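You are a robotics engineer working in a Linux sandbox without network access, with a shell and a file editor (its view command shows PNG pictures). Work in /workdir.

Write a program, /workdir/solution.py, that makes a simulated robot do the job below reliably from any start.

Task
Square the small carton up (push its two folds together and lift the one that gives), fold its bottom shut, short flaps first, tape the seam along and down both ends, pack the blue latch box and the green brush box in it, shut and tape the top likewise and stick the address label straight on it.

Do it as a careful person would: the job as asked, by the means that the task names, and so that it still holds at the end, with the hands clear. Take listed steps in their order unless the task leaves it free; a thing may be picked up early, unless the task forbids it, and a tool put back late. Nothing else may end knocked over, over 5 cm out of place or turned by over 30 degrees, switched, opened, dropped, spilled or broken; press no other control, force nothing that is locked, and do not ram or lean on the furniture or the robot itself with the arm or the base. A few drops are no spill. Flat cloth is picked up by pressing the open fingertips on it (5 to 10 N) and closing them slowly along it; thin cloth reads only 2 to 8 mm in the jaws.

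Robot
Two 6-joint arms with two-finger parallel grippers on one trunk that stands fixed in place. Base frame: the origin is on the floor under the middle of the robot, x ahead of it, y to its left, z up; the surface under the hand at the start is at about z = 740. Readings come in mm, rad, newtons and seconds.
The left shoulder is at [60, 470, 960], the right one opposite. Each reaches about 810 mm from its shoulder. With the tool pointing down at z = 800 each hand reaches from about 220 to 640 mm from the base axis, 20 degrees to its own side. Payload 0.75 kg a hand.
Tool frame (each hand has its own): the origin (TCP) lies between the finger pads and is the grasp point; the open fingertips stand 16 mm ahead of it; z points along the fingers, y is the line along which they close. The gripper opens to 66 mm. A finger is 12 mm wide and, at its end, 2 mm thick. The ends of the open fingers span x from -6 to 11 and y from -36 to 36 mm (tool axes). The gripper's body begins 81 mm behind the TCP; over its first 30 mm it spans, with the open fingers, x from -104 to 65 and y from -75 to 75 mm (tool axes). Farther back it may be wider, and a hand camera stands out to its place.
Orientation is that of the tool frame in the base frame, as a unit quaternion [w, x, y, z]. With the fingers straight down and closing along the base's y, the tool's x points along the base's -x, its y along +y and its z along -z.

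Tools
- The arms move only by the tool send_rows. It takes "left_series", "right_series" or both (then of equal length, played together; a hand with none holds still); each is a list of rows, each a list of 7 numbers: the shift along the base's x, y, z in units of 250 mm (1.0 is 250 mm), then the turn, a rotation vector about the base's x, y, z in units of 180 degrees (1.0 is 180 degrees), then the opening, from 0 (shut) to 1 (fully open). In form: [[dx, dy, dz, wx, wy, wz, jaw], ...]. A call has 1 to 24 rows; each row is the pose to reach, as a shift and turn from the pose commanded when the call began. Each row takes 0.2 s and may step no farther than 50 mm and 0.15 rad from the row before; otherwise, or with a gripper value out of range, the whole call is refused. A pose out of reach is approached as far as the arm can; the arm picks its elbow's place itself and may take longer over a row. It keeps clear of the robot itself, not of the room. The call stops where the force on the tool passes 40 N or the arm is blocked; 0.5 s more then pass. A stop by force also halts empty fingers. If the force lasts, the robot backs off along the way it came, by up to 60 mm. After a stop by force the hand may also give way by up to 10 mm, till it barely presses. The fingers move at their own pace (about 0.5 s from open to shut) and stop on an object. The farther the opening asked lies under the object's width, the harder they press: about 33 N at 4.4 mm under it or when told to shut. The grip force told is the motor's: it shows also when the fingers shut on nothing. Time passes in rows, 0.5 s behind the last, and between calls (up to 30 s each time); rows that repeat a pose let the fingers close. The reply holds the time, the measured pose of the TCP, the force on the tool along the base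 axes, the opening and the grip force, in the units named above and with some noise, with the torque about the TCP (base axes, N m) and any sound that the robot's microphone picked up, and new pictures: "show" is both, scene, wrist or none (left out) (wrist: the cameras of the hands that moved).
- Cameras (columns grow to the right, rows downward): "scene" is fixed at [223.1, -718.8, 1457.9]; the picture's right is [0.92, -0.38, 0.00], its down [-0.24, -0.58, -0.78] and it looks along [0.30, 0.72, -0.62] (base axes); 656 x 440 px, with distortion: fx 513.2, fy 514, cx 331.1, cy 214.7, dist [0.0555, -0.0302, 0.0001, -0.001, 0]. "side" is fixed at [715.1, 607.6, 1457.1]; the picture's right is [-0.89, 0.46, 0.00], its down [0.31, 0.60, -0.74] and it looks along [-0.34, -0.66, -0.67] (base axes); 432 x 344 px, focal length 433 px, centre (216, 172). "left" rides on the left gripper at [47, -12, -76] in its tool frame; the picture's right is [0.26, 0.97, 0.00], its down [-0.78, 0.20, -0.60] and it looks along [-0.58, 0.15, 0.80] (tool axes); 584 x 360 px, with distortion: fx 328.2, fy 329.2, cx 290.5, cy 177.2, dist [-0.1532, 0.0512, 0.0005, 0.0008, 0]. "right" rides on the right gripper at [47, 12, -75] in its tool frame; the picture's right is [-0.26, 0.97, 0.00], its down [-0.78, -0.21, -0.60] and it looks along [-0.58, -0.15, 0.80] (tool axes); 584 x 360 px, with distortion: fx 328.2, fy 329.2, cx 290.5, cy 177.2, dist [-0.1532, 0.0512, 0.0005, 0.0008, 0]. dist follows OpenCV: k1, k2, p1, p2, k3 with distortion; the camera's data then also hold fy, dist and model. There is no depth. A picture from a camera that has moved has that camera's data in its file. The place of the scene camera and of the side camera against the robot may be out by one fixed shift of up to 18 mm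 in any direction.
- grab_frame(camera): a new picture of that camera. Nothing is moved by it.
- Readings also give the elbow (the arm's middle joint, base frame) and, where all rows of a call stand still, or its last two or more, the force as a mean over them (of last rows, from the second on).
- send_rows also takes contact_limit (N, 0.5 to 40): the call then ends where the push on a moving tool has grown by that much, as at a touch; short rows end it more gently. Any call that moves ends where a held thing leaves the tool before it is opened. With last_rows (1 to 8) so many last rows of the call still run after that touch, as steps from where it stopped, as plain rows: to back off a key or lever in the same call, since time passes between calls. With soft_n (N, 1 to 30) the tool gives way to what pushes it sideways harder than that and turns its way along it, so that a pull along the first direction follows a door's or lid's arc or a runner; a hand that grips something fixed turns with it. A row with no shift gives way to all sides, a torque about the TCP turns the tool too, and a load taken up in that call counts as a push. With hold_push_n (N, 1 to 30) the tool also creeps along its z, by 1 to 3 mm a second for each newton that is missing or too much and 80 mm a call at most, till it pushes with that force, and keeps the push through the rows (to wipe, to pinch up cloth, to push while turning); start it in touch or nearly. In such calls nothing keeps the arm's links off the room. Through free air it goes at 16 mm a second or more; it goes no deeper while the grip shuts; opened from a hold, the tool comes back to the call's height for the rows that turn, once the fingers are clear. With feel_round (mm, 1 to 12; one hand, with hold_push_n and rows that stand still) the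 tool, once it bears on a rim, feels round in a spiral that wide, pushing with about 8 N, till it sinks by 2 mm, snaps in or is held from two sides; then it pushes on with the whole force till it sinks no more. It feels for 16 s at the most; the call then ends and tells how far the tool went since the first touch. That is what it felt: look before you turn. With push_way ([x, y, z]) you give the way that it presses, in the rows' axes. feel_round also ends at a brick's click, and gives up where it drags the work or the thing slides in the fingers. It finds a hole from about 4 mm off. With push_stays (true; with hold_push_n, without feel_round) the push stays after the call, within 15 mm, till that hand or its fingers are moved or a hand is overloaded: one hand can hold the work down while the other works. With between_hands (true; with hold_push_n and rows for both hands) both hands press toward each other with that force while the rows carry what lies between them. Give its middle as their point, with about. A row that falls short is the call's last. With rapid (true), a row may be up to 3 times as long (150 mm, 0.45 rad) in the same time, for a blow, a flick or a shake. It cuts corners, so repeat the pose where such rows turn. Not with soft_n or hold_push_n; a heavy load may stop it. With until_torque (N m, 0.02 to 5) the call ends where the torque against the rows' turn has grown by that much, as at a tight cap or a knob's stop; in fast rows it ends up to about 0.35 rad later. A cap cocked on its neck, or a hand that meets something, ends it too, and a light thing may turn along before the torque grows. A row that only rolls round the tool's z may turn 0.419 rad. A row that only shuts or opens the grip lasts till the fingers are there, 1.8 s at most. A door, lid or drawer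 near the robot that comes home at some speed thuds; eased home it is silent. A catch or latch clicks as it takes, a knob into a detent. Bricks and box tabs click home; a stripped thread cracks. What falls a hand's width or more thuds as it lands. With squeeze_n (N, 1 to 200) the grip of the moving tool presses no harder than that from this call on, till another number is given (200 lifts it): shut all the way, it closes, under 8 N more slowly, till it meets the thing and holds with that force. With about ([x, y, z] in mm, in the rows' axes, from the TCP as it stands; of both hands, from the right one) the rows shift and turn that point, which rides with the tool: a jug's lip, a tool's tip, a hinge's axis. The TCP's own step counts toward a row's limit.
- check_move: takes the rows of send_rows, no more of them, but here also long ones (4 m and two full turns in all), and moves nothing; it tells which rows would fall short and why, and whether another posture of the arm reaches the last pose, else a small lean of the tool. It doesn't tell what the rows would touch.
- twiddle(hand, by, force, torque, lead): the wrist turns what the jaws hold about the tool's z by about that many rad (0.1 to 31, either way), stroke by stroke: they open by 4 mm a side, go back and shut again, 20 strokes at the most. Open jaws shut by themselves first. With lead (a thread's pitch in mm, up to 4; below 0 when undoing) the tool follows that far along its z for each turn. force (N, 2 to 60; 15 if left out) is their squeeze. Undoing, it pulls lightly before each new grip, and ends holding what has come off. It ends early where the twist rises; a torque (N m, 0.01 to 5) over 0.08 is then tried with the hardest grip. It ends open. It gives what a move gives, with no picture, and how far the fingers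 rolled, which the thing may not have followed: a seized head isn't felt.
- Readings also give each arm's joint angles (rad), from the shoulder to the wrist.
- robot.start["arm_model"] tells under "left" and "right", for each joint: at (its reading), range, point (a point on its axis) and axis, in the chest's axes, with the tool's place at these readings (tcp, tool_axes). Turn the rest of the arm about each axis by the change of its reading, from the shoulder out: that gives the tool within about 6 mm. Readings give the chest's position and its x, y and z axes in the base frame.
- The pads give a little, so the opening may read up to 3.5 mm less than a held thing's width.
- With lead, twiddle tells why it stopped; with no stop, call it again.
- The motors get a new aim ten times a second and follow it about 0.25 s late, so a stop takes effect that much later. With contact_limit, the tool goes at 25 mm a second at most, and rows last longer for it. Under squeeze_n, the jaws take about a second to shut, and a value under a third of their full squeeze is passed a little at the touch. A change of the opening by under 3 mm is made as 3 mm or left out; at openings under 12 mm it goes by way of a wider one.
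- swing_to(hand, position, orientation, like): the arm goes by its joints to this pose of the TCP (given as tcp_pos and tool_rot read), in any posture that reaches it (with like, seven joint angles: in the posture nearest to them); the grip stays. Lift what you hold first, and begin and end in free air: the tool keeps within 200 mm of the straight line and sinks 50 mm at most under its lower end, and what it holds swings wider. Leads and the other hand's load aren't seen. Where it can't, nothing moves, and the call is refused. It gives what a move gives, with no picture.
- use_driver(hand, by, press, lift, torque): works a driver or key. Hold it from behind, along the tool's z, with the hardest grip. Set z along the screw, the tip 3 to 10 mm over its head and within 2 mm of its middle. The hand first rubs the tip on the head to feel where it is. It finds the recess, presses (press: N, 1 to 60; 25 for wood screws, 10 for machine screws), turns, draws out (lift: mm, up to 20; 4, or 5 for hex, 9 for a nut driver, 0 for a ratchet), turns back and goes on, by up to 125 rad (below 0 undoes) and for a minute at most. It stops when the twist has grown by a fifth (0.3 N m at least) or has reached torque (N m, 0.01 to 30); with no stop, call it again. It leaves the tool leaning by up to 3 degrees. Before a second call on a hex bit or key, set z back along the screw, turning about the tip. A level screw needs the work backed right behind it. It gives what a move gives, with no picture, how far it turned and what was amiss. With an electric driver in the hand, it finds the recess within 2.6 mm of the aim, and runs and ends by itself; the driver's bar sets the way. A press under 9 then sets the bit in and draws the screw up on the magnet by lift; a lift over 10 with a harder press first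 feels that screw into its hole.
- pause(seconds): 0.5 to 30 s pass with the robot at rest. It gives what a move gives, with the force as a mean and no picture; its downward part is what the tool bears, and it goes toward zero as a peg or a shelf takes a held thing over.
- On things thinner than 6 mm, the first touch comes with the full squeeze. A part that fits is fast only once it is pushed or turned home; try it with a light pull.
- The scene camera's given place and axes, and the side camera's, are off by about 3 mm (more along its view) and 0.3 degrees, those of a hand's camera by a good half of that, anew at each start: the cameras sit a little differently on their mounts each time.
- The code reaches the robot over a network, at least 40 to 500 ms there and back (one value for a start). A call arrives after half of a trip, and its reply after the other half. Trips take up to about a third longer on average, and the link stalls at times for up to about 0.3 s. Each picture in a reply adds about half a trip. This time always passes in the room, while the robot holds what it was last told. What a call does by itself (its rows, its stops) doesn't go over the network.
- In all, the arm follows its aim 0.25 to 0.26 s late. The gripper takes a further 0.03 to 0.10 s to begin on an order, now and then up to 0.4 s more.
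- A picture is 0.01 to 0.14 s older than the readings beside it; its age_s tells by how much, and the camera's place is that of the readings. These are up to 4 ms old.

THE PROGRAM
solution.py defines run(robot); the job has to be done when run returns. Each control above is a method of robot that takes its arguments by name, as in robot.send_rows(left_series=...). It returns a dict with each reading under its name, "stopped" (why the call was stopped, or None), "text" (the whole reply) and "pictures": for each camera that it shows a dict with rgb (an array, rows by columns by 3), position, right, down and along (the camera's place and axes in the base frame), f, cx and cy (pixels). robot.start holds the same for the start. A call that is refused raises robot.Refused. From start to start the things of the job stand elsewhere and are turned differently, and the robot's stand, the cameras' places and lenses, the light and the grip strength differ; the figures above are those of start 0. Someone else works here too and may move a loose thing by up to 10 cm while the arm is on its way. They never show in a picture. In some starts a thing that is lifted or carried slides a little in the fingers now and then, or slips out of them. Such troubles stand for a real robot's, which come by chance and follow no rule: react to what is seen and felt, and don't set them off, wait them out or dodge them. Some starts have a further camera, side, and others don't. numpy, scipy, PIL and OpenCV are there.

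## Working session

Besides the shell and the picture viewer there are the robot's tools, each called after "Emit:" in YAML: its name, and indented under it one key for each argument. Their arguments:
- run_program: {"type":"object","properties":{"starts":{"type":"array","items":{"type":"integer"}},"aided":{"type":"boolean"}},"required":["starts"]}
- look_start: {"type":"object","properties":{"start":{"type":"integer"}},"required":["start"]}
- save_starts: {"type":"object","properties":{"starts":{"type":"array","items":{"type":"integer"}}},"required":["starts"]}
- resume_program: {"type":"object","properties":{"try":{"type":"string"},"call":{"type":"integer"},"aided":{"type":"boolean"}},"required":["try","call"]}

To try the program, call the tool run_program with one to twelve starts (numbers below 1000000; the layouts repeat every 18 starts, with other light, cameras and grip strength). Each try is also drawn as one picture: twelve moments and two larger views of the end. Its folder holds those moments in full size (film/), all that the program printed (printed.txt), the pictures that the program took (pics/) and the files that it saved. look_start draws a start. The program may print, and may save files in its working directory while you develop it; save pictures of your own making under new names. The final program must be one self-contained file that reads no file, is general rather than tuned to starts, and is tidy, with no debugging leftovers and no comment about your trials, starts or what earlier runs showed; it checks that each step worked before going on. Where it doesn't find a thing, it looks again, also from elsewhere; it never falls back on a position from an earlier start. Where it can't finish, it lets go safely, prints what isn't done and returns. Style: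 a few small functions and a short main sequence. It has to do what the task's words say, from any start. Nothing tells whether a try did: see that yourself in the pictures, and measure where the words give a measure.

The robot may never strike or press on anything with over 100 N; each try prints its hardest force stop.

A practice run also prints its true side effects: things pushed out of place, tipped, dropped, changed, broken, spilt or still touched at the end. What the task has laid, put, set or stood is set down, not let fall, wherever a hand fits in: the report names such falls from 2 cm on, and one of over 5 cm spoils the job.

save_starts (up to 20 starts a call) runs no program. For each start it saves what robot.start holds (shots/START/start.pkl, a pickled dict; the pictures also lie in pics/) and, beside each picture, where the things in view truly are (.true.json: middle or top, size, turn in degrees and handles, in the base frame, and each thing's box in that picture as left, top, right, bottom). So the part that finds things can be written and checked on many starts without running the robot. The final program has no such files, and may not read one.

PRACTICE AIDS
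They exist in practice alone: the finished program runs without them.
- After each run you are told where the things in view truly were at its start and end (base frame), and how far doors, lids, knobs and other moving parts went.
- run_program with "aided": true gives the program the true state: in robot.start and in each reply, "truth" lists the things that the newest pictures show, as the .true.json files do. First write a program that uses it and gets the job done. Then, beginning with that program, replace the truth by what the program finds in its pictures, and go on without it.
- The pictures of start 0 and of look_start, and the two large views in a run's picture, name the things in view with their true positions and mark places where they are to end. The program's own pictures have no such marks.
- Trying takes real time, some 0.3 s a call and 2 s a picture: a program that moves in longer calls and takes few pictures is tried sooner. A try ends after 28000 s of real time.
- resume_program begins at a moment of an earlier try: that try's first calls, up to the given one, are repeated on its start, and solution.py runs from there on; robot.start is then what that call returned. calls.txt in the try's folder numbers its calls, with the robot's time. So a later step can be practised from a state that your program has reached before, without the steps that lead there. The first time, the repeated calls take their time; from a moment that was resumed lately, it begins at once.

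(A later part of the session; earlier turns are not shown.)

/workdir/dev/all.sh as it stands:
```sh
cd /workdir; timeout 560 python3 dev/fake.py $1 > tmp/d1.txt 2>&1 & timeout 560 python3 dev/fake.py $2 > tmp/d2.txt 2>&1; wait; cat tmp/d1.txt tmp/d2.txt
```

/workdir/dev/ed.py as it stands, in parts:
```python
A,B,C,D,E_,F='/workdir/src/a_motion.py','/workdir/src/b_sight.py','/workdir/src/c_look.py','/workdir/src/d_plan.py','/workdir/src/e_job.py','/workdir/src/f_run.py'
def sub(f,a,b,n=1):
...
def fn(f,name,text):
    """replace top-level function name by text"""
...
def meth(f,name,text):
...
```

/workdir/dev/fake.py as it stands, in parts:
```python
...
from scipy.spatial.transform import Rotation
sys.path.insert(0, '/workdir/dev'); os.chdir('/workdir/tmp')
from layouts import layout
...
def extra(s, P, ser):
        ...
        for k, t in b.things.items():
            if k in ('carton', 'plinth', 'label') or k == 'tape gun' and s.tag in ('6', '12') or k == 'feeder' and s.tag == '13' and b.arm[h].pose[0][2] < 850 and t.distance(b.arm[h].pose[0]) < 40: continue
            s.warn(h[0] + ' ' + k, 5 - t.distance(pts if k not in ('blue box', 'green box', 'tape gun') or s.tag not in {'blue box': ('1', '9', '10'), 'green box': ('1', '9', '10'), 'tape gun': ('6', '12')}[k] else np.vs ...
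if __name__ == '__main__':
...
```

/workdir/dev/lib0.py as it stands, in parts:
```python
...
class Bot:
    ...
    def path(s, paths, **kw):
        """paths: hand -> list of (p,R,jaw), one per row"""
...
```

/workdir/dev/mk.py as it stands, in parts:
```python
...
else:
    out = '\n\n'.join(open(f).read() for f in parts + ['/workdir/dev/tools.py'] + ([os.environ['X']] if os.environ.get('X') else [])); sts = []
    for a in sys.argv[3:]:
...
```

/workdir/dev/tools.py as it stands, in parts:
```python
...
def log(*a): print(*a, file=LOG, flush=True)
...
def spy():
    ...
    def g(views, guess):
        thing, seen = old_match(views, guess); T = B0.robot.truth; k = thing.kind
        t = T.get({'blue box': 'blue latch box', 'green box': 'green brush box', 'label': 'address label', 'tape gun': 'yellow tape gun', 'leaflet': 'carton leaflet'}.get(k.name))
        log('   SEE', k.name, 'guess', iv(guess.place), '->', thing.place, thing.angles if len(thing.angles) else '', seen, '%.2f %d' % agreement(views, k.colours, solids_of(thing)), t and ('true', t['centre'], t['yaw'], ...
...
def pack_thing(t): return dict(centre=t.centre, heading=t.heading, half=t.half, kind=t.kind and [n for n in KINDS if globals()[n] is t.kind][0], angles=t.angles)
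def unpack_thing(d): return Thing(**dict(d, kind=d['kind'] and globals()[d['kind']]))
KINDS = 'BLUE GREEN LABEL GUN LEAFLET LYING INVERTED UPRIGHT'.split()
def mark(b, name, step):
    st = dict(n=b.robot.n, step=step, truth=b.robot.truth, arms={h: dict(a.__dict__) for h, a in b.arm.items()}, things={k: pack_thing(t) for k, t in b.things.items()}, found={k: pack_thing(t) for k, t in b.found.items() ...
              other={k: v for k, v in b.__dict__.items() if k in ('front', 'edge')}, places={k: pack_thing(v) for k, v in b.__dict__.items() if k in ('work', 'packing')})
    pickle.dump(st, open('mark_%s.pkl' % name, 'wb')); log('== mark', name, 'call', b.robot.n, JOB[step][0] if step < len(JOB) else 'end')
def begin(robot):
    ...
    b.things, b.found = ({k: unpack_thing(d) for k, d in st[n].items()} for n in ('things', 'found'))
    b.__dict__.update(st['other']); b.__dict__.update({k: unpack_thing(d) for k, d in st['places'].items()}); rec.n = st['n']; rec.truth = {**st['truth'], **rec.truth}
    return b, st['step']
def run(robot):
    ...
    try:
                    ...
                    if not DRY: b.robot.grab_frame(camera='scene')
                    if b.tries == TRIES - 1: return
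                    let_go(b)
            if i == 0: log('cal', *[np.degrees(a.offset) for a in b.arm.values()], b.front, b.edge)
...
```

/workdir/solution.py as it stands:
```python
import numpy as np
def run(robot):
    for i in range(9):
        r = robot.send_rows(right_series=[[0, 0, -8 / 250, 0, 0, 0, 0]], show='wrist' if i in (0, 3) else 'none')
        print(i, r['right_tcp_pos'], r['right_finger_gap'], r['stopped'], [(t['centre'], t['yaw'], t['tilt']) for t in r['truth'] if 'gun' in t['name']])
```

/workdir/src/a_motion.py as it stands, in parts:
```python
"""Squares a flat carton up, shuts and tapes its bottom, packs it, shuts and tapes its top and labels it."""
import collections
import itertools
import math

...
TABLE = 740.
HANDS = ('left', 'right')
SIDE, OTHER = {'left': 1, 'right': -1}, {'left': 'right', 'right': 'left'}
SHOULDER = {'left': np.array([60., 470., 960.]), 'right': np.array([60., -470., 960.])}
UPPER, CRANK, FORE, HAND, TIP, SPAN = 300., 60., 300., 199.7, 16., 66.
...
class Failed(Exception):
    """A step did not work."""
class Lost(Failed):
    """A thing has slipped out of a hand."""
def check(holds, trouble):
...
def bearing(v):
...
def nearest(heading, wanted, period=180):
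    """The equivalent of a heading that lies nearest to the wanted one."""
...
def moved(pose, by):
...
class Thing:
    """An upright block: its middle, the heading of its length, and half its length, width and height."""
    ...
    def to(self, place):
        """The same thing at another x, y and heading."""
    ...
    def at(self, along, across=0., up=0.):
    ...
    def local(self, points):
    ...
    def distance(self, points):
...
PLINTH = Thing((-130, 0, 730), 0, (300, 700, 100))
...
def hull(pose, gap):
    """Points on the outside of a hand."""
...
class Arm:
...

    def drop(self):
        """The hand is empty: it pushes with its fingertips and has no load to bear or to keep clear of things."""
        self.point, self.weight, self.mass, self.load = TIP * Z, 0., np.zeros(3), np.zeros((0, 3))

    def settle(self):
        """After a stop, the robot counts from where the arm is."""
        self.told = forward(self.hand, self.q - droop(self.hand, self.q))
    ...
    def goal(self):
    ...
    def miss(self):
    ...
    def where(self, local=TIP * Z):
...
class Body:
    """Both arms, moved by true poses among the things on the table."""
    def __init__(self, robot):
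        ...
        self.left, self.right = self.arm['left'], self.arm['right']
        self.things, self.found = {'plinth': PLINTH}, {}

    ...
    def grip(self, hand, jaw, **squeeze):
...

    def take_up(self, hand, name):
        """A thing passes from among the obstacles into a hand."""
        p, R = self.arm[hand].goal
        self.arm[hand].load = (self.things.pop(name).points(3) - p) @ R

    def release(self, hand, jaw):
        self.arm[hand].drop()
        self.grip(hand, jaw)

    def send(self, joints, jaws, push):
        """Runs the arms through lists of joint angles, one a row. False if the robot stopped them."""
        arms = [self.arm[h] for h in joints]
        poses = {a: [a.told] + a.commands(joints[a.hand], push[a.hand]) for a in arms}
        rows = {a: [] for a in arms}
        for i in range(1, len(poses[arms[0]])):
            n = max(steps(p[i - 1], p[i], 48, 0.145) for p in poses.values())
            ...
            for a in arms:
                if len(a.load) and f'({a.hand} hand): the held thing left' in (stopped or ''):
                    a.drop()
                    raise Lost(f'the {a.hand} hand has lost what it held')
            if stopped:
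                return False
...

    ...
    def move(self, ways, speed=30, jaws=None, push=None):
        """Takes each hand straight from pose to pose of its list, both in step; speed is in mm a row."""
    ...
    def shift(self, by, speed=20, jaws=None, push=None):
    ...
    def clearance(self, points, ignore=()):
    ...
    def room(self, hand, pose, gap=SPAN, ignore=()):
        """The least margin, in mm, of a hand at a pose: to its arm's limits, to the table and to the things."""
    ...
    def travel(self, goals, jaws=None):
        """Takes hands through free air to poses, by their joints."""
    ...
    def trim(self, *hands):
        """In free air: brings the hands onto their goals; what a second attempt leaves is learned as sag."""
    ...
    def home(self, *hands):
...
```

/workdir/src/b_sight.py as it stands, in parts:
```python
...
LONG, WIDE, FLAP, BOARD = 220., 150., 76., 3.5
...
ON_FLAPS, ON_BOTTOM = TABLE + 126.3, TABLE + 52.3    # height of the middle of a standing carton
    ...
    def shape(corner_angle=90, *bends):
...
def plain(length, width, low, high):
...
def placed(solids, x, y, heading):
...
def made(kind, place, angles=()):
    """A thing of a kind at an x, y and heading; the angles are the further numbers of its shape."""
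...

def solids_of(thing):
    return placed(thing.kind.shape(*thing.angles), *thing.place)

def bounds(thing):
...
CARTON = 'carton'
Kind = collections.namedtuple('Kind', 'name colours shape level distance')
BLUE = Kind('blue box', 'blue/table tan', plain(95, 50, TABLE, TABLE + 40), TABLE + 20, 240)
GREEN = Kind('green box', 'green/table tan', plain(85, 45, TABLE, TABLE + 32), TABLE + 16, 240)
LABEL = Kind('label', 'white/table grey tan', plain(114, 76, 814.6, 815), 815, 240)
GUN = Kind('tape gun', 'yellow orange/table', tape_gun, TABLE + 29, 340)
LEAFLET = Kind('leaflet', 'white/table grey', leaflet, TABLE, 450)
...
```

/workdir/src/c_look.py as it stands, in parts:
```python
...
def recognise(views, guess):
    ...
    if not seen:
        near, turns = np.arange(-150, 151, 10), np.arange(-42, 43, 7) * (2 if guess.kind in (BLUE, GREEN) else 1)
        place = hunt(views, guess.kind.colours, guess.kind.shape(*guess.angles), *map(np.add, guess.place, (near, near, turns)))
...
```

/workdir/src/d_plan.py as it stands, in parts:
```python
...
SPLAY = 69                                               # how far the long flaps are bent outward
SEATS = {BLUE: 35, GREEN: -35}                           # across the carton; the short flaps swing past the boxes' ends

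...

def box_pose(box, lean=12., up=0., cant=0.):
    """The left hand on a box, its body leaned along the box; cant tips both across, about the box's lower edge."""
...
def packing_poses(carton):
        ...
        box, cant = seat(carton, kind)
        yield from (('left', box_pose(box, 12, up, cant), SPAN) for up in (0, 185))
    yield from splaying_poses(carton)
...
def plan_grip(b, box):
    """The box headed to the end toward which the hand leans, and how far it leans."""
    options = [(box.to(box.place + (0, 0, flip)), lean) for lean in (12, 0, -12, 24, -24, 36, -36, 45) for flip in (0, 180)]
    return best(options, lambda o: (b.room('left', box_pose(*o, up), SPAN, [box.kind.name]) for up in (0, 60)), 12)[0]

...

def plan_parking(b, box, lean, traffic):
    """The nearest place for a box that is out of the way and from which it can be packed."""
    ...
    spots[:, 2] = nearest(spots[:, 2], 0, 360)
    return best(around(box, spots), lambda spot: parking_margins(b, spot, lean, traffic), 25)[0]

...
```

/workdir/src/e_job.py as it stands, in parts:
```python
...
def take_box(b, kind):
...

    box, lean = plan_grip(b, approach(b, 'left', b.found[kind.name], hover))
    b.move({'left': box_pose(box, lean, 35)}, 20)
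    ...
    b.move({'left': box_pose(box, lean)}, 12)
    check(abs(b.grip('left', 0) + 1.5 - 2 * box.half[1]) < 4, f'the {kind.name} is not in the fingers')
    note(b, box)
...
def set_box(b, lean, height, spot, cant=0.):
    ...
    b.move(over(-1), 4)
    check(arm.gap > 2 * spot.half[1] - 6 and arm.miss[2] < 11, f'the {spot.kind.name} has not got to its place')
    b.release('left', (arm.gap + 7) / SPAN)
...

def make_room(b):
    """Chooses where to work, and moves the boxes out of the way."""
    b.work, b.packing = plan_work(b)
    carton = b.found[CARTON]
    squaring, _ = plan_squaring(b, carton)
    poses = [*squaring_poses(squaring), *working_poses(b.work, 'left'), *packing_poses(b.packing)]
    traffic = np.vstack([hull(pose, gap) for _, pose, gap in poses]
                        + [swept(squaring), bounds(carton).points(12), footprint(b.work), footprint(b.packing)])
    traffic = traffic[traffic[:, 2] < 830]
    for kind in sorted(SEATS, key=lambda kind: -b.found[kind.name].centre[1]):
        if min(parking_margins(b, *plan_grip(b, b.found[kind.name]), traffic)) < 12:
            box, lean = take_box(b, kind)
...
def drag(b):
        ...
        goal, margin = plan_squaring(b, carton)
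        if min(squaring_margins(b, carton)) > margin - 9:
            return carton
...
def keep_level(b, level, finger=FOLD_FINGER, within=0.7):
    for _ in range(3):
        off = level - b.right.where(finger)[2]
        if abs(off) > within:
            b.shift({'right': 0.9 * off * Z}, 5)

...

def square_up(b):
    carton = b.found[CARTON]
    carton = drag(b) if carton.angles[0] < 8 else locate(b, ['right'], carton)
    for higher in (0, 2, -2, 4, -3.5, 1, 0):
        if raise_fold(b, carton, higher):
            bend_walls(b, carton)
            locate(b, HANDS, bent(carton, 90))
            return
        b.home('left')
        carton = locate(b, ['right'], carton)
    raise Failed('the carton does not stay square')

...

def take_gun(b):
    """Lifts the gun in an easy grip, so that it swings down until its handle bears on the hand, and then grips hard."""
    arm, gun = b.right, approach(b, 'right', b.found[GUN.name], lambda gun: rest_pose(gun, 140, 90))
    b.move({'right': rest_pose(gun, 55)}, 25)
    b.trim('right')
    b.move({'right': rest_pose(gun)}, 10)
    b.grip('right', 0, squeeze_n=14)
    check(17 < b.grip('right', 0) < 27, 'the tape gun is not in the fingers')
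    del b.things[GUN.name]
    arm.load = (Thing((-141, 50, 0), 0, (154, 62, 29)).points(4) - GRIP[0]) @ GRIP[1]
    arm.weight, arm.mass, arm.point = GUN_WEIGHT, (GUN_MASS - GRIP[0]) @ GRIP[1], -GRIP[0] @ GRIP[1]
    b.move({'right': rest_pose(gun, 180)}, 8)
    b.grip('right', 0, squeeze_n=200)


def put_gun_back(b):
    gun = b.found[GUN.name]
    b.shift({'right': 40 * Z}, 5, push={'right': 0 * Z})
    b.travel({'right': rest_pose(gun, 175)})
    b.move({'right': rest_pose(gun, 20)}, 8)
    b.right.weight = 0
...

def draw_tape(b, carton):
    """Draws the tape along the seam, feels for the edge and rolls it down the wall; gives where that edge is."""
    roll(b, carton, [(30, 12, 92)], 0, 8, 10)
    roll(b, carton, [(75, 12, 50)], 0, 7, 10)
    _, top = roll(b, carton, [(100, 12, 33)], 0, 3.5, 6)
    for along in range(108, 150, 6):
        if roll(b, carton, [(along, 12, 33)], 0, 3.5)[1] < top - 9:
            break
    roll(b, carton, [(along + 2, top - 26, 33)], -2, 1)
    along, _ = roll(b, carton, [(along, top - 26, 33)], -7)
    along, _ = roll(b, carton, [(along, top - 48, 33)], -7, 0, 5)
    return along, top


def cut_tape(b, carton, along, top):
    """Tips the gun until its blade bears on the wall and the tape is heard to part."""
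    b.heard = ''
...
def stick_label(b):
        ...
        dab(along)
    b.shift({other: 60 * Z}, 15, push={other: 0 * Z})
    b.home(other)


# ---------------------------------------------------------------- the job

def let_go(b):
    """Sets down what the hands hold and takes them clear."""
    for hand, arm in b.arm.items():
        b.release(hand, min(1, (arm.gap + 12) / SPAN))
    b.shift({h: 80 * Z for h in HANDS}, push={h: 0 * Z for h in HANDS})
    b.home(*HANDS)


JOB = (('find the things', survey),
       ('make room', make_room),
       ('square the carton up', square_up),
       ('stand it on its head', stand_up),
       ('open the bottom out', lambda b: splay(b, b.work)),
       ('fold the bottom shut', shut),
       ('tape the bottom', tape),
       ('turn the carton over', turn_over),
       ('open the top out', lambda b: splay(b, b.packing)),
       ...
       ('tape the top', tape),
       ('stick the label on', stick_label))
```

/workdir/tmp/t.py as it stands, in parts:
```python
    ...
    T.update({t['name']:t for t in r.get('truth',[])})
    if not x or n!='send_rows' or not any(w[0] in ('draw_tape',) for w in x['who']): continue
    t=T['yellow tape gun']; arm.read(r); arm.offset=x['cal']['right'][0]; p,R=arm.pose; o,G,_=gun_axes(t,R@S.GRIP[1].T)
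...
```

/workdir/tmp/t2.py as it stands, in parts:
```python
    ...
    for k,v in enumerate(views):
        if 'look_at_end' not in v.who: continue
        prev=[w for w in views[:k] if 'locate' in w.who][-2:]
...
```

View /workdir/tmp/a.png

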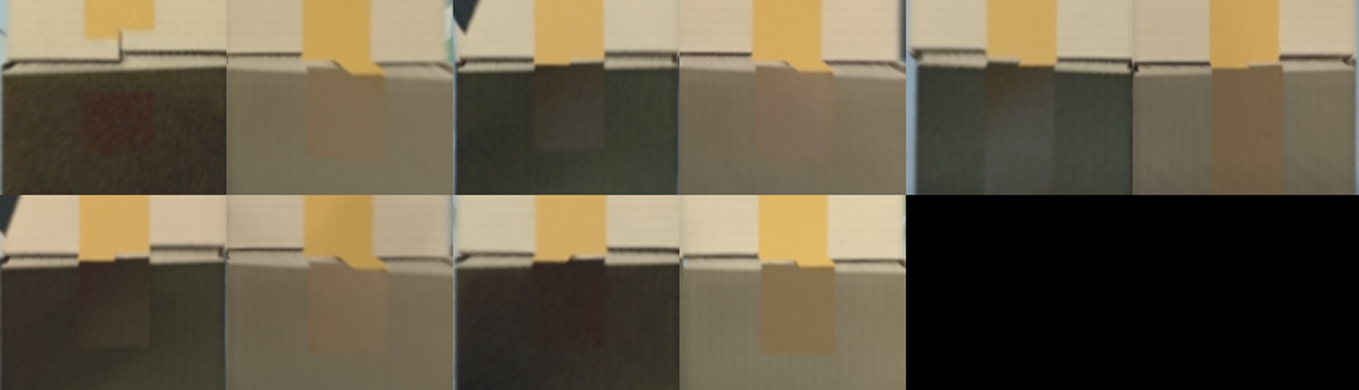

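```bash
cd /workdir; cp -r src tmp/src_ctx8; python3 - <<'E'
import sys; sys.path.insert(0,'/workdir/dev')
from ed import *
# ---- holding and losing things
meth(A,'drop','''
    def drop(self):
        """The hand is empty: it pushes with its fingertips and has no load to bear or to keep clear of things."""
        self.holds, self.origin, self.load = None, None, np.zeros((0, 3))
        self.point, self.weight, self.mass = TIP * Z, 0., np.zeros(3)
''')
sub(A,"self.things, self.found = {'plinth': PLINTH}, {}","self.things, self.found, self.fallen = {'plinth': PLINTH}, {}, {}")
meth(A,'take_up','''
    def take_up(self, hand, name):
        """A thing passes from among the obstacles into a hand."""
        arm = self.arm[hand]
        arm.holds, arm.origin = name, arm.goal
        arm.load = (self.things.pop(name).points(3) - arm.origin[0]) @ arm.origin[1]

    def lose(self, arm):
        """Notes where a thing that has slipped out belongs, and where to look for it."""
        name, thing = arm.holds, self.found[arm.holds]
        self.fallen.setdefault(name, thing)
        self.found[name] = thing.to((*arm.where(arm.point)[:2], thing.heading))
        arm.drop()
        raise Lost(f'the {name} has slipped out of the {arm.hand} hand')
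''')
sub(A,'''                if len(a.load) and f'({a.hand} hand): the held thing left' in (stopped or ''):
                    a.drop()
                    raise Lost(f'the {a.hand} hand has lost what it held')
''','''                if a.holds and f'({a.hand} hand): the held thing left' in (stopped or ''):
                    self.lose(a)
''')
# ---- looking again
sub(C,"near, turns = np.arange(-150, 151, 10), np.arange(-42, 43, 7) * (2 if guess.kind in (BLUE, GREEN) else 1)",
      "near, turns = np.arange(-150, 151, 10), np.arange(-1, 1, 1 / 12) * {BLUE: 90, GREEN: 90, GUN: 180}.get(guess.kind, 45)")
sub(B,"GUN = Kind(","STUCK = Kind('stuck label', 'white/tan orange', plain(114, 76, ON_BOTTOM + 52.4, ON_BOTTOM + 52.8), ON_BOTTOM + 52.6, 300)\nGUN = Kind(")
sub(B,"GREEN = Kind('green box', 'green/table tan', plain(85, 45, TABLE, TABLE + 32), TABLE + 16, 240)\n",
"GREEN = Kind('green box', 'green/table tan', plain(85, 45, TABLE, TABLE + 32), TABLE + 16, 240)\n")
sub(B,"def solids_of(thing):\n    return placed(thing.kind.shape(*thing.angles), *thing.place)",
      "def solids_of(thing):\n    return placed(thing.kind.shape(*thing.angles), *thing.place)")
# ---- parking
fn(D,'parking_margins','''
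def traffic_of(b):
    """Points, low over the table, that the hands and the carton have yet to pass."""
    poses, points = [*working_poses(b.work, 'left'), *packing_poses(b.packing)], [footprint(b.work), footprint(b.packing)]
    carton = b.found[CARTON]
    if carton.kind is LYING:
        squaring, _ = plan_squaring(b, carton)
        poses += squaring_poses(squaring)
        points += [swept(squaring), bounds(carton).points(12)]
    points = np.vstack(points + [hull(pose, gap) for _, pose, gap in poses])
    return points[points[:, 2] < 830]


def parking_margins(b, spot, lean, traffic):
    corners, own = spot.points(5), [CARTON, spot.kind.name]
    yield min(corners[:, 0].min() - b.front, b.edge - corners[:, 1].max()) + 12
    yield b.clearance(corners, own)
    yield 8 + spot.distance(traffic) / 2
    opened = bounds(bent(b.packing, 90, -45, 0, -45, 0))
    for pose in (box_pose(spot, *p) for p in ((LEAN, 0), (LEAN, 120), (lean, 0))):
        yield min(b.room('left', pose, SPAN, own), opened.distance(hull(pose, SPAN)))
''')
sub(D,"def plan_parking(b, box, lean, traffic):","def plan_parking(b, box, lean):")
sub(D,"    return best(around(box, spots), lambda spot: parking_margins(b, spot, lean, traffic), 25)[0]",
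      "    traffic = traffic_of(b)\n    return best(around(box, spots), lambda spot: parking_margins(b, spot, lean, traffic), 20)[0]")
sub(D,"SEATS = {","LEAN = 12                                                # of the hand that packs a box\nSEATS = {")
sub(D,"def box_pose(box, lean=12., up=0., cant=0.):","def box_pose(box, lean=LEAN, up=0., cant=0.):")
sub(D,"box_pose(box, 12, up, cant)","box_pose(box, LEAN, up, cant)")
sub(D,"for lean in (12, 0, -12, 24, -24, 36, -36, 45) for flip in (0, 180)]","for lean in (LEAN, 0, -12, 24, -24, 36, -36, 45) for flip in (0, 180)]")
sub(D,"for up in (0, 60)), 12)[0]","for up in (0, 60)), 8)[0]")
fn(E_,'make_room','''
def make_room(b):
    """Chooses where to work, and moves the boxes out of the way."""
    b.work, b.packing = plan_work(b)
    traffic = traffic_of(b)
    for kind in sorted(SEATS, key=lambda kind: -b.found[kind.name].centre[1]):
        if min(parking_margins(b, *plan_grip(b, b.found[kind.name]), traffic)) < 12:
            park(b, *take_box(b, kind))
    b.home('left')
''')
sub(E_,'def make_room(b):','''def park(b, box, lean):
    set_box(b, lean, 70, plan_parking(b, box, lean))


def make_room(b):''')
fn(E_,'pack','''
def is_packed(b, kind):
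    """Looks into the carton: does the box lie there, clear of where the short flaps swing?"""
    carton = b.found[CARTON]
    views = look(b, ['left'], seat(carton, kind)[0].centre, 330)
    box, seen = recognise(views, seat(carton, kind)[0])
    if seen and carton.distance(box.centre) < -15:
        b.found[kind.name] = box
        b.things.pop(kind.name, None)
        return np.abs(carton.local(box.points())[:, 0]).max() < 62
    return False


def pack(b, kind):
    b.home('right')
    if b.tries and is_packed(b, kind):
        return
    box, lean = take_box(b, kind)
    if lean != LEAN:
        park(b, box, lean)
        box, lean = take_box(b, kind)
    set_box(b, lean, 185, *seat(b.found[CARTON], kind))
    check(is_packed(b, kind), f'the {kind.name} does not lie in its place in the carton')
''')
sub(E_,"    box, lean = plan_grip(b, approach(b, 'left', b.found[kind.name], hover))",
"""    if b.tries:
        locate(b, ['left'], b.found[kind.name])
    box, lean = plan_grip(b, approach(b, 'left', b.found[kind.name], hover))""")
sub(E_,"    check(abs(b.grip('left', 0) + 1.5 - 2 * box.half[1]) < 4, f'the {kind.name} is not in the fingers')",
       "    check(2 * box.half[2] - 6 < b.grip('left', 0) < 2 * box.half[1] + 3, f'the {kind.name} is not in the fingers')")
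sub(E_,"check(arm.gap > 2 * spot.half[1] - 6 and arm.miss[2] < 11,","check(arm.gap > 2 * spot.half[2] - 6 and arm.miss[2] < 11,")
# ---- squaring: look (and slide) anew before each attempt
fn(E_,'square_up','''
def square_up(b):
    for higher in (0, 2, -2, 4, -3.5, 1, 0):
        carton = drag(b)
        if raise_fold(b, carton, higher):
            bend_walls(b, carton)
            check(abs(locate(b, HANDS, bent(carton, 90)).angles[0] - 90) < 12, 'the carton does not stay square')
            return
        b.home('left')
    raise Failed('neither fold of the carton gives')
''')
sub(E_,"        if min(squaring_margins(b, carton)) > margin - 9:","        if carton.angles[0] > 8 or min(squaring_margins(b, carton)) > margin - 9:")
# ---- gun
fn(E_,'take_gun','''
def take_gun(b):
    """Lifts the gun in an easy grip, so that it swings down until its handle bears on the hand, and then grips hard."""
    if GUN.name in b.fallen:
        locate(b, ['right'], b.found[GUN.name])
    arm, gun = b.right, approach(b, 'right', b.found[GUN.name], lambda gun: rest_pose(gun, 140, 90))
    b.move({'right': rest_pose(gun, 55)}, 25)
    b.trim('right')
    b.move({'right': rest_pose(gun)}, 10)
    b.grip('right', 0, squeeze_n=14)
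    check(17 < b.grip('right', 0) < 27, 'the tape gun is not in the fingers')
    b.take_up('right', GUN.name)
    arm.origin = rest_pose(b.fallen.get(GUN.name, gun))
    arm.load = (Thing((-141, 50, 0), 0, (154, 62, 29)).points(4) - GRIP[0]) @ GRIP[1]
    arm.weight, arm.mass, arm.point = GUN_WEIGHT, (GUN_MASS - GRIP[0]) @ GRIP[1], -GRIP[0] @ GRIP[1]
    b.move({'right': rest_pose(gun, 180)}, 8)
    b.grip('right', 0, squeeze_n=200)
''')
fn(E_,'put_gun_back','''
def put_back(b, hand):
    """Sets what a hand holds down where it belongs."""
    arm = b.arm[hand]
    name, origin = arm.holds, arm.origin
    b.shift({hand: 40 * Z}, 5, push={hand: 0 * Z})
    b.travel({hand: moved(origin, 175 * Z)})
    b.move({hand: moved(origin, 20 * Z)}, 8)
    arm.weight = 0
    b.move({hand: origin}, 5)
    b.release(hand, 1)
    note(b, b.fallen.pop(name, b.found[name]))
    b.move({hand: moved(origin, -90 * origin[1][:, 2])}, 20)


def tidy_gun(b):
    """If the gun has slipped out of the hand, takes it back to its place."""
    if GUN.name in b.fallen:
        off = locate(b, ['right'], b.found[GUN.name]).points() - b.fallen[GUN.name].points()
        if np.linalg.norm(off, axis=1).max() > 30:
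            take_gun(b)
            put_back(b, 'right')
        b.home('right')
''')
fn(E_,'draw_tape','''
def draw_tape(b, carton):
    """Draws the tape along the seam, feels for the edge and rolls it down the wall; gives where that edge is."""
    roll(b, carton, [(30, 12, 92)], 0, 8, 10)
    roll(b, carton, [(75, 12, 50)], 0, 7, 10)
    _, top = roll(b, carton, [(100, 12, 33)], 0, 4.5, 6)
    for along in range(108, 150, 6):
        if roll(b, carton, [(along, 12, 33)], 0, 4.5)[1] < top - 9:
            break
    for down in range(2, 27, 4):
        if roll(b, carton, [(along + 2, top - down, 33)], -2, 1)[1] < top - 21:
            break
    along, _ = roll(b, carton, [(along, top - down - 4, 33)], -7)
    along, _ = roll(b, carton, [(along, top - 48, 33)], -7, 0, 5)
    return along, top
''')
fn(E_,'look_at_end','''
def tape_shows(b, hand, carton):
    """Whether a hand's camera sees tape from the middle of the seam to well down the wall at that hand's end."""
    def redness(along, down, across):
        pixels = view.project(np.array([carton.at(SIDE[hand] * along, a, TOP - down - d) for a in across for d in (-1, 0, 1)]))
        return np.median(sample(ratio, pixels, 1)) if sample(np.uint8(view.free), pixels).all() else np.nan

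    target = carton.at(SIDE[hand] * LONG / 2, 0, 15)
    side = nearest(bearing(-SIDE[hand] * carton.along) - bearing(target - SHOULDER[hand]), 0, 360)
    spots = [(along, 0) for along in range(103, 0, -20)] + [(LONG / 2 + BOARD, down) for down in (15, 28)]
    for view in look(b, [hand], target, 260, 48, 0.75 * side):
        ratio = cv2.blur(np.log(view.rgb[..., 0] / view.rgb[..., 1]), (3, 3))
        if any(redness(*spot, range(-12, 13, 3)) < redness(*spot, np.r_[-55:-35:4, 39:56:4]) + 0.035 for spot in spots):
            return False
    return True


def is_taped(b):
    carton = locate(b, HANDS, b.found[CARTON])
    return min(carton.angles[[1, 3]]) > 80 and all(tape_shows(b, hand, carton) for hand in HANDS)
''')
sub(E_,'''    carton = b.found[CARTON]
    b.home('left')
    take_gun(b)''','''    if b.tries and is_taped(b):
        return
    carton = b.found[CARTON]
    b.home('left')
    take_gun(b)''')
sub(E_,'''    put_gun_back(b)
    carton = locate(b, HANDS, carton)
    check(min(carton.angles[[1, 3]]) > 80, 'the tape does not hold the flaps shut')
    views = [view for hand in HANDS for view in look_at_end(b, hand, carton)]
''','''    put_back(b, 'right')
    check(is_taped(b), 'the tape does not run along the seam and down both ends')
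''')
# ---- label
sub(E_,'''    b.shift({other: 60 * Z}, 15, push={other: 0 * Z})
    b.home(other)
''','''    b.shift({other: 60 * Z}, 15, push={other: 0 * Z})
    label = locate(b, [other], made(STUCK, (*carton.at(0, 35 * SIDE[hand])[:2], carton.heading)))
    b.home(other)
    check(abs(label.heading - carton.heading) < 8, 'the label is stuck on askew')
''')
fn(E_,'let_go','''
def let_go(b):
    """Sets down what the hands hold and takes them clear."""
    for hand, arm in b.arm.items():
        if not arm.holds:
            b.release(hand, min(1, (arm.gap + 12) / SPAN))
            b.move({hand: moved(arm.goal, 50 * Z - 40 * arm.goal[1][:, 2])}, 15, push={hand: 0 * Z})
            b.home(hand)
    for hand, arm in b.arm.items():
        if arm.holds:
            put_back(b, hand)
            b.home(hand)
''')
sub(E_,"       ('turn the carton over', turn_over),","       ('put the tape gun back', tidy_gun),\n       ('turn the carton over', turn_over),")
sub(E_,"       ('stick the label on', stick_label))","       ('stick the label on', stick_label),\n       ('put the tape gun back', tidy_gun))")
open(F,'w').write('''def attempt(b, name, step):
    """Does a step; after a failure the hands let go, and it is tried anew."""
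    for b.tries in range(4):
        try:
            step(b)
            return True
        except (Failed, b.robot.Refused) as trouble:
            print(f'Trying to {name}: {trouble}.')
        for _ in range(3):
            with contextlib.suppress(Failed, b.robot.Refused):
                let_go(b)
                break
    return False


def run(robot):
    b = Body(robot)
    for done, (name, step) in enumerate(JOB):
        if not attempt(b, name, step):
            print('Not done:', '; '.join(name for name, _ in JOB[done:]))
            return
    b.home(*HANDS)
    print('The carton is packed, taped and labelled.')
''')
sub(A,"import collections\n","import collections\nimport contextlib\n")
T='/workdir/dev/tools.py'
sub(T,"KINDS = 'BLUE GREEN LABEL","KINDS = 'STUCK BLUE GREEN LABEL")
sub(T,"other={k: v","fallen={k: pack_thing(t) for k, t in b.fallen.items()}, other={k: v")
sub(T,"    b.__dict__.update(st['other']);","    b.fallen = {k: unpack_thing(d) for k, d in st.get('fallen', {}).items()}; [a.drop() for a in b.arm.values()]\n    b.__dict__.update(st['other']);")
sub(T,"""                    if b.tries == TRIES - 1: return
                    let_go(b)""","""                    for _ in range(3):
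                        try: let_go(b); break
                        except Failed as e: log('LET GO FAILED', e)
                    if b.tries == TRIES - 1: return""")
sub(T,"'label': 'address label',","'label': 'address label', 'stuck label': 'address label',")
E
grep -n "Lost" src/*.py; sed -i "s/s.tag in ('6', '12')/s.tag in ('6', '13')/; s/s.tag == '13' and/s.tag == '14' and/; s/('1', '9', '10')/('1', '10', '11')/g; s/'tape gun': ('6', '12')/'tape gun': ('6', '13')/" dev/fake.py; sed -i "s/^Fake.heard = .*/S.is_packed = lambda b, k: b.things.pop(k.name, None) or True; S.tape_shows = lambda *a: True/" dev/fake.py; python3 dev/mk.py 15 1; bash dev/all.sh 0,1,2,3,4,5,6,7,8 9,10,11,12,13,14,15,16,17
```

```text
src/a_motion.py:30:class Lost(Failed):
src/a_motion.py:318:        raise Lost(f'the {name} has slipped out of the {arm.hand} hand')
0 1150 s, 409 calls W [ 370. -115.  137.] P [350. -35.] 3:stand_up1297:rplinth=4 3:stand_up1299:rplinth=8 8:turn_over1566:r tape gun=4 14:peel_label1597:l feeder=2
1 1140 s, 406 calls W [ 370. -115.  137.] P [330. -35.] 2:raise_fold1247:l feeder=3 2:raise_fold1247:lq2=1 2:raise_fold1247:ltable=1 2:raise_fold1249:lq2=1 2:raise_fold1249:ltable=0 2:raise_fold1251:lq2=1 2:raise_fold1251:ltable=0 3:stand_up1297:hands=12 3:stand_up1297:rplinth=1 3:stand_up1304:hands=6 6:take_gun1407:rq6=1 6:take_gun1408:rq6=1 6:take_gun1410:rq6=1 6:take_gun1411:rq6=1 6:take_gun1412:rq6=1 6:take_gun1417:rq6=1 6:take_gun1418:rq6=1 6:tape1535:rq6=2 6:put_back1426:rreach=3 6:put_back1426:rq6=2 6:put_back1427:rq6=1 6:put_back1429:rq6=1 6:put_back1430:rq6=1 6:put_back1432:rq6=1 6:is_taped1524:rq6=1 13:take_gun1407:rq6=1 13:take_gun1408:rq6=1 13:take_gun1410:rq6=1 13:take_gun1411:rq6=1 13:take_gun1412:rq6=1 13:take_gun1417:rq6=1 13:take_gun1418:rq6=1 13:tape1535:rq6=2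 13:put_back1426:rq6=2 13:put_back1427:rq6=1 13:put_back1429:rq6=1 13:put_back1430:rq6=1 13:put_back1432:rq6=1 13:is_taped1524:rq6=1 14:peel_label1597:l feeder=0
2 1146 s, 403 calls W [ 320. -115.  144.] P [320. -55.] 2:raise_fold1247:ltable=2 2:raise_fold1249:ltable=3 3:stand_up1299:rplinth=6 3:stand_up1304:hands=15 3:stand_up1307:hands=5 3:stand_up1308:hands=3 3:stand_up1310:hands=5 6:put_back1426:rreach=4 8:turn_over1571:lq4=1 8:turn_over1571:lq6=1 13:hold_down1456:lplinth=2 14:peel_label1597:r feeder=8 14:stick_label1635:lreach=4 14:stick_label1636:lreach=4
3 1132 s, 396 calls W [ 370. -125.  137.] P [340. -45.] 3:stand_up1297:rplinth=1 3:stand_up1299:rplinth=2 6:tape1535:r leaflet 1=25 6:tape1535:r leaflet 2=19 6:start_tape1463:r leaflet 1=15 6:start_tape1463:r leaflet 2=22 6:start_tape1464:r leaflet 1=12 6:start_tape1464:r leaflet 2=9 6:start_tape1465:r leaflet 1=1 6:start_tape1465:r leaflet 2=10 13:tape1535:r leaflet 1=19 13:tape1535:r leaflet 2=9 13:tape1535:r leaflet 0=25 13:start_tape1463:r leaflet 0=17 13:start_tape1463:r leaflet 1=22 13:start_tape1463:r leaflet 2=14 13:start_tape1464:r leaflet 0=8 13:start_tape1464:r leaflet 1=16 13:start_tape1464:r leaflet 2=12 13:start_tape1465:r leaflet 1=6 13:start_tape1465:r leaflet 2=20 13:start_tape1468:r leaflet 2=11 13:start_tape1473:r leaflet 2=6 13:put_back1426:r leaflet 2=3
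4 1134 s, 403 calls W [ 390. -115.  137.] P [390.  -5.] 2:raise_fold1244:l feeder=8 2:raise_fold1247:l feeder=8 2:raise_fold1249:l feeder=8 2:raise_fold1251:l feeder=5 2:bend_walls1269:l feeder=8 2:bend_walls1271:l feeder=8 3:stand_up1297:hands=7 3:stand_up1297:rplinth=5 3:stand_up1304:hands=5 14:peel_label1597:l feeder=4
5 1087 s, 387 calls W [ 370. -115.  137.] P [350. -35.] 3:stand_up1297:rplinth=3 6:put_back1426:rreach=3 14:peel_label1597:l feeder=3
6 1158 s, 408 calls W [ 370. -115.  137.] P [350. -35.] 2:raise_fold1243:r leaflet 2=5 2:raise_fold1244:r leaflet 2=3 2:raise_fold1244:r leaflet 1=4 2:raise_fold1247:r leaflet 1=2 2:raise_fold1249:r leaflet 1=1 2:bend_walls1273:rreach=4 2:bend_walls1275:rreach=4 2:keep_level1231:rreach=4 2:bend_walls1278:rreach=4 2:bend_walls1279:rreach=4 2:square_up1287:rreach=4 3:stand_up1297:rplinth=1 6:put_back1426:rreach=3 14:peel_label1597:l feeder=4
7 1140 s, 405 calls W [ 330. -145.  144.] P [310. -75.] 1:take_box1142:lreach=0 2:raise_fold1244:r tape gun=1 2:raise_fold1247:l feeder=6 2:raise_fold1247:r tape gun=10 2:raise_fold1249:l feeder=7 2:raise_fold1251:l feeder=4 3:stand_up1299:rplinth=14 3:stand_up1300:rplinth=5 3:stand_up1304:rplinth=1 3:stand_up1304:hands=10 5:fold_short_flaps1375:lreach=4 5:fold_long_flaps1382:lreach=4 8:turn_over1571:lq4=1 8:turn_over1571:lq6=1 10:set_box1159:lreach=4 10:set_box1167:lreach=2 11:take_box1142:lreach=2 14:peel_label1597:l feeder=2 14:stick_label1629:lplinth=2
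8 1143 s, 397 calls W [ 370. -115.  137.] P [350. -35.] 6:tape1535:rreach=4 8:turn_over1566:r tape gun=4 13:tape1535:rreach=4 14:peel_label1597:l feeder=5
9 1152 s, 407 calls W [ 370. -115.  137.] P [350. -35.] 2:raise_fold1247:ltable=0 2:raise_fold1247:l feeder=0 2:raise_fold1249:ltable=1 6:take_gun1407:rq6=1 6:take_gun1408:rq6=1 6:take_gun1417:rq6=0 6:tape1535:rq6=1 6:put_back1426:rreach=3 6:put_back1426:rq6=1 13:take_gun1407:rq6=1 13:take_gun1408:rq6=1 13:take_gun1417:rq6=0 13:tape1535:rq6=1 13:put_back1426:rq6=1 14:peel_label1597:l feeder=5
10 1182 s, 411 calls W [ 370. -115.  137.] P [330. -25.] 2:raise_fold1247:l feeder=9 2:raise_fold1247:ltable=1 2:raise_fold1249:ltable=2 2:raise_fold1249:l feeder=7 3:stand_up1297:rplinth=0 3:stand_up1304:hands=13 6:take_gun1407:rreach=0 6:tape1535:rreach=4 6:put_back1426:rreach=4 13:take_gun1407:rreach=4 13:tape1535:rreach=4 13:put_back1426:rreach=4 14:peel_label1597:l feeder=4
11 1129 s, 400 calls W [ 370. -115.  137.] P [350. -35.] 3:stand_up1299:rplinth=0 6:put_back1426:rreach=3 14:peel_label1597:l feeder=3
12 1158 s, 410 calls W [ 370. -115.  137.] P [340. -45.] 3:stand_up1297:rplinth=1 3:stand_up1299:rplinth=9 14:peel_label1597:l feeder=6
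13 1130 s, 397 calls W [ 370. -115.  137.] P [340. -35.] 2:raise_fold1247:l feeder=3 6:put_back1426:rreach=3 14:peel_label1597:l feeder=2
14 1163 s, 409 calls W [ 370. -115.  137.] P [350. -35.] 2:bend_walls1273:rreach=4 2:bend_walls1275:rreach=4 2:keep_level1231:rreach=4 2:bend_walls1278:rreach=3 2:bend_walls1279:rreach=4 2:square_up1287:rreach=4 3:stand_up1297:rplinth=1 3:stand_up1299:rplinth=2 6:put_back1426:rreach=3 14:peel_label1597:l feeder=6
15 1112 s, 394 calls W [ 370. -115.  137.] P [340. -35.] 2:raise_fold1247:l feeder=3 6:put_back1426:rreach=3 14:peel_label1597:l feeder=2
16 1109 s, 392 calls W [ 370. -115.  137.] P [350. -35.] 3:stand_up1297:rplinth=1 3:stand_up1299:rplinth=8 14:peel_label1597:l feeder=4
17 1078 s, 381 calls W [ 380. -115.  137.] P [380. -15.] 3:stand_up1299:rplinth=0 6:put_back1426:rreach=2 14:peel_label1597:l feeder=6
```

```bash
cd /workdir; python3 - <<'E'
import sys; sys.path.insert(0,'/workdir/dev')
from ed import *
sub(E_,"    arm.origin = rest_pose(b.fallen.get(GUN.name, gun))\n","    b.found[GUN.name] = b.fallen.pop(GUN.name, gun)\n    arm.origin = rest_pose(b.found[GUN.name])\n")
sub(E_,"note(b, b.fallen.pop(name, b.found[name]))","note(b, b.found[name])")
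sub(E_,"if seen and carton.distance(box.centre) < -15:","if seen and (np.abs(carton.local(box.centre)[:2]) < (LONG / 2, WIDE / 2)).all():")
E
python3 dev/mk.py 15 3; timeout 300 python3 dev/fake.py 5 | cut -c1-100
```

```text
5 1087 s, 387 calls W [ 370. -115.  137.] P [350. -35.] 3:stand_up1297:rplinth=3 6:put_back1427:rrea
```

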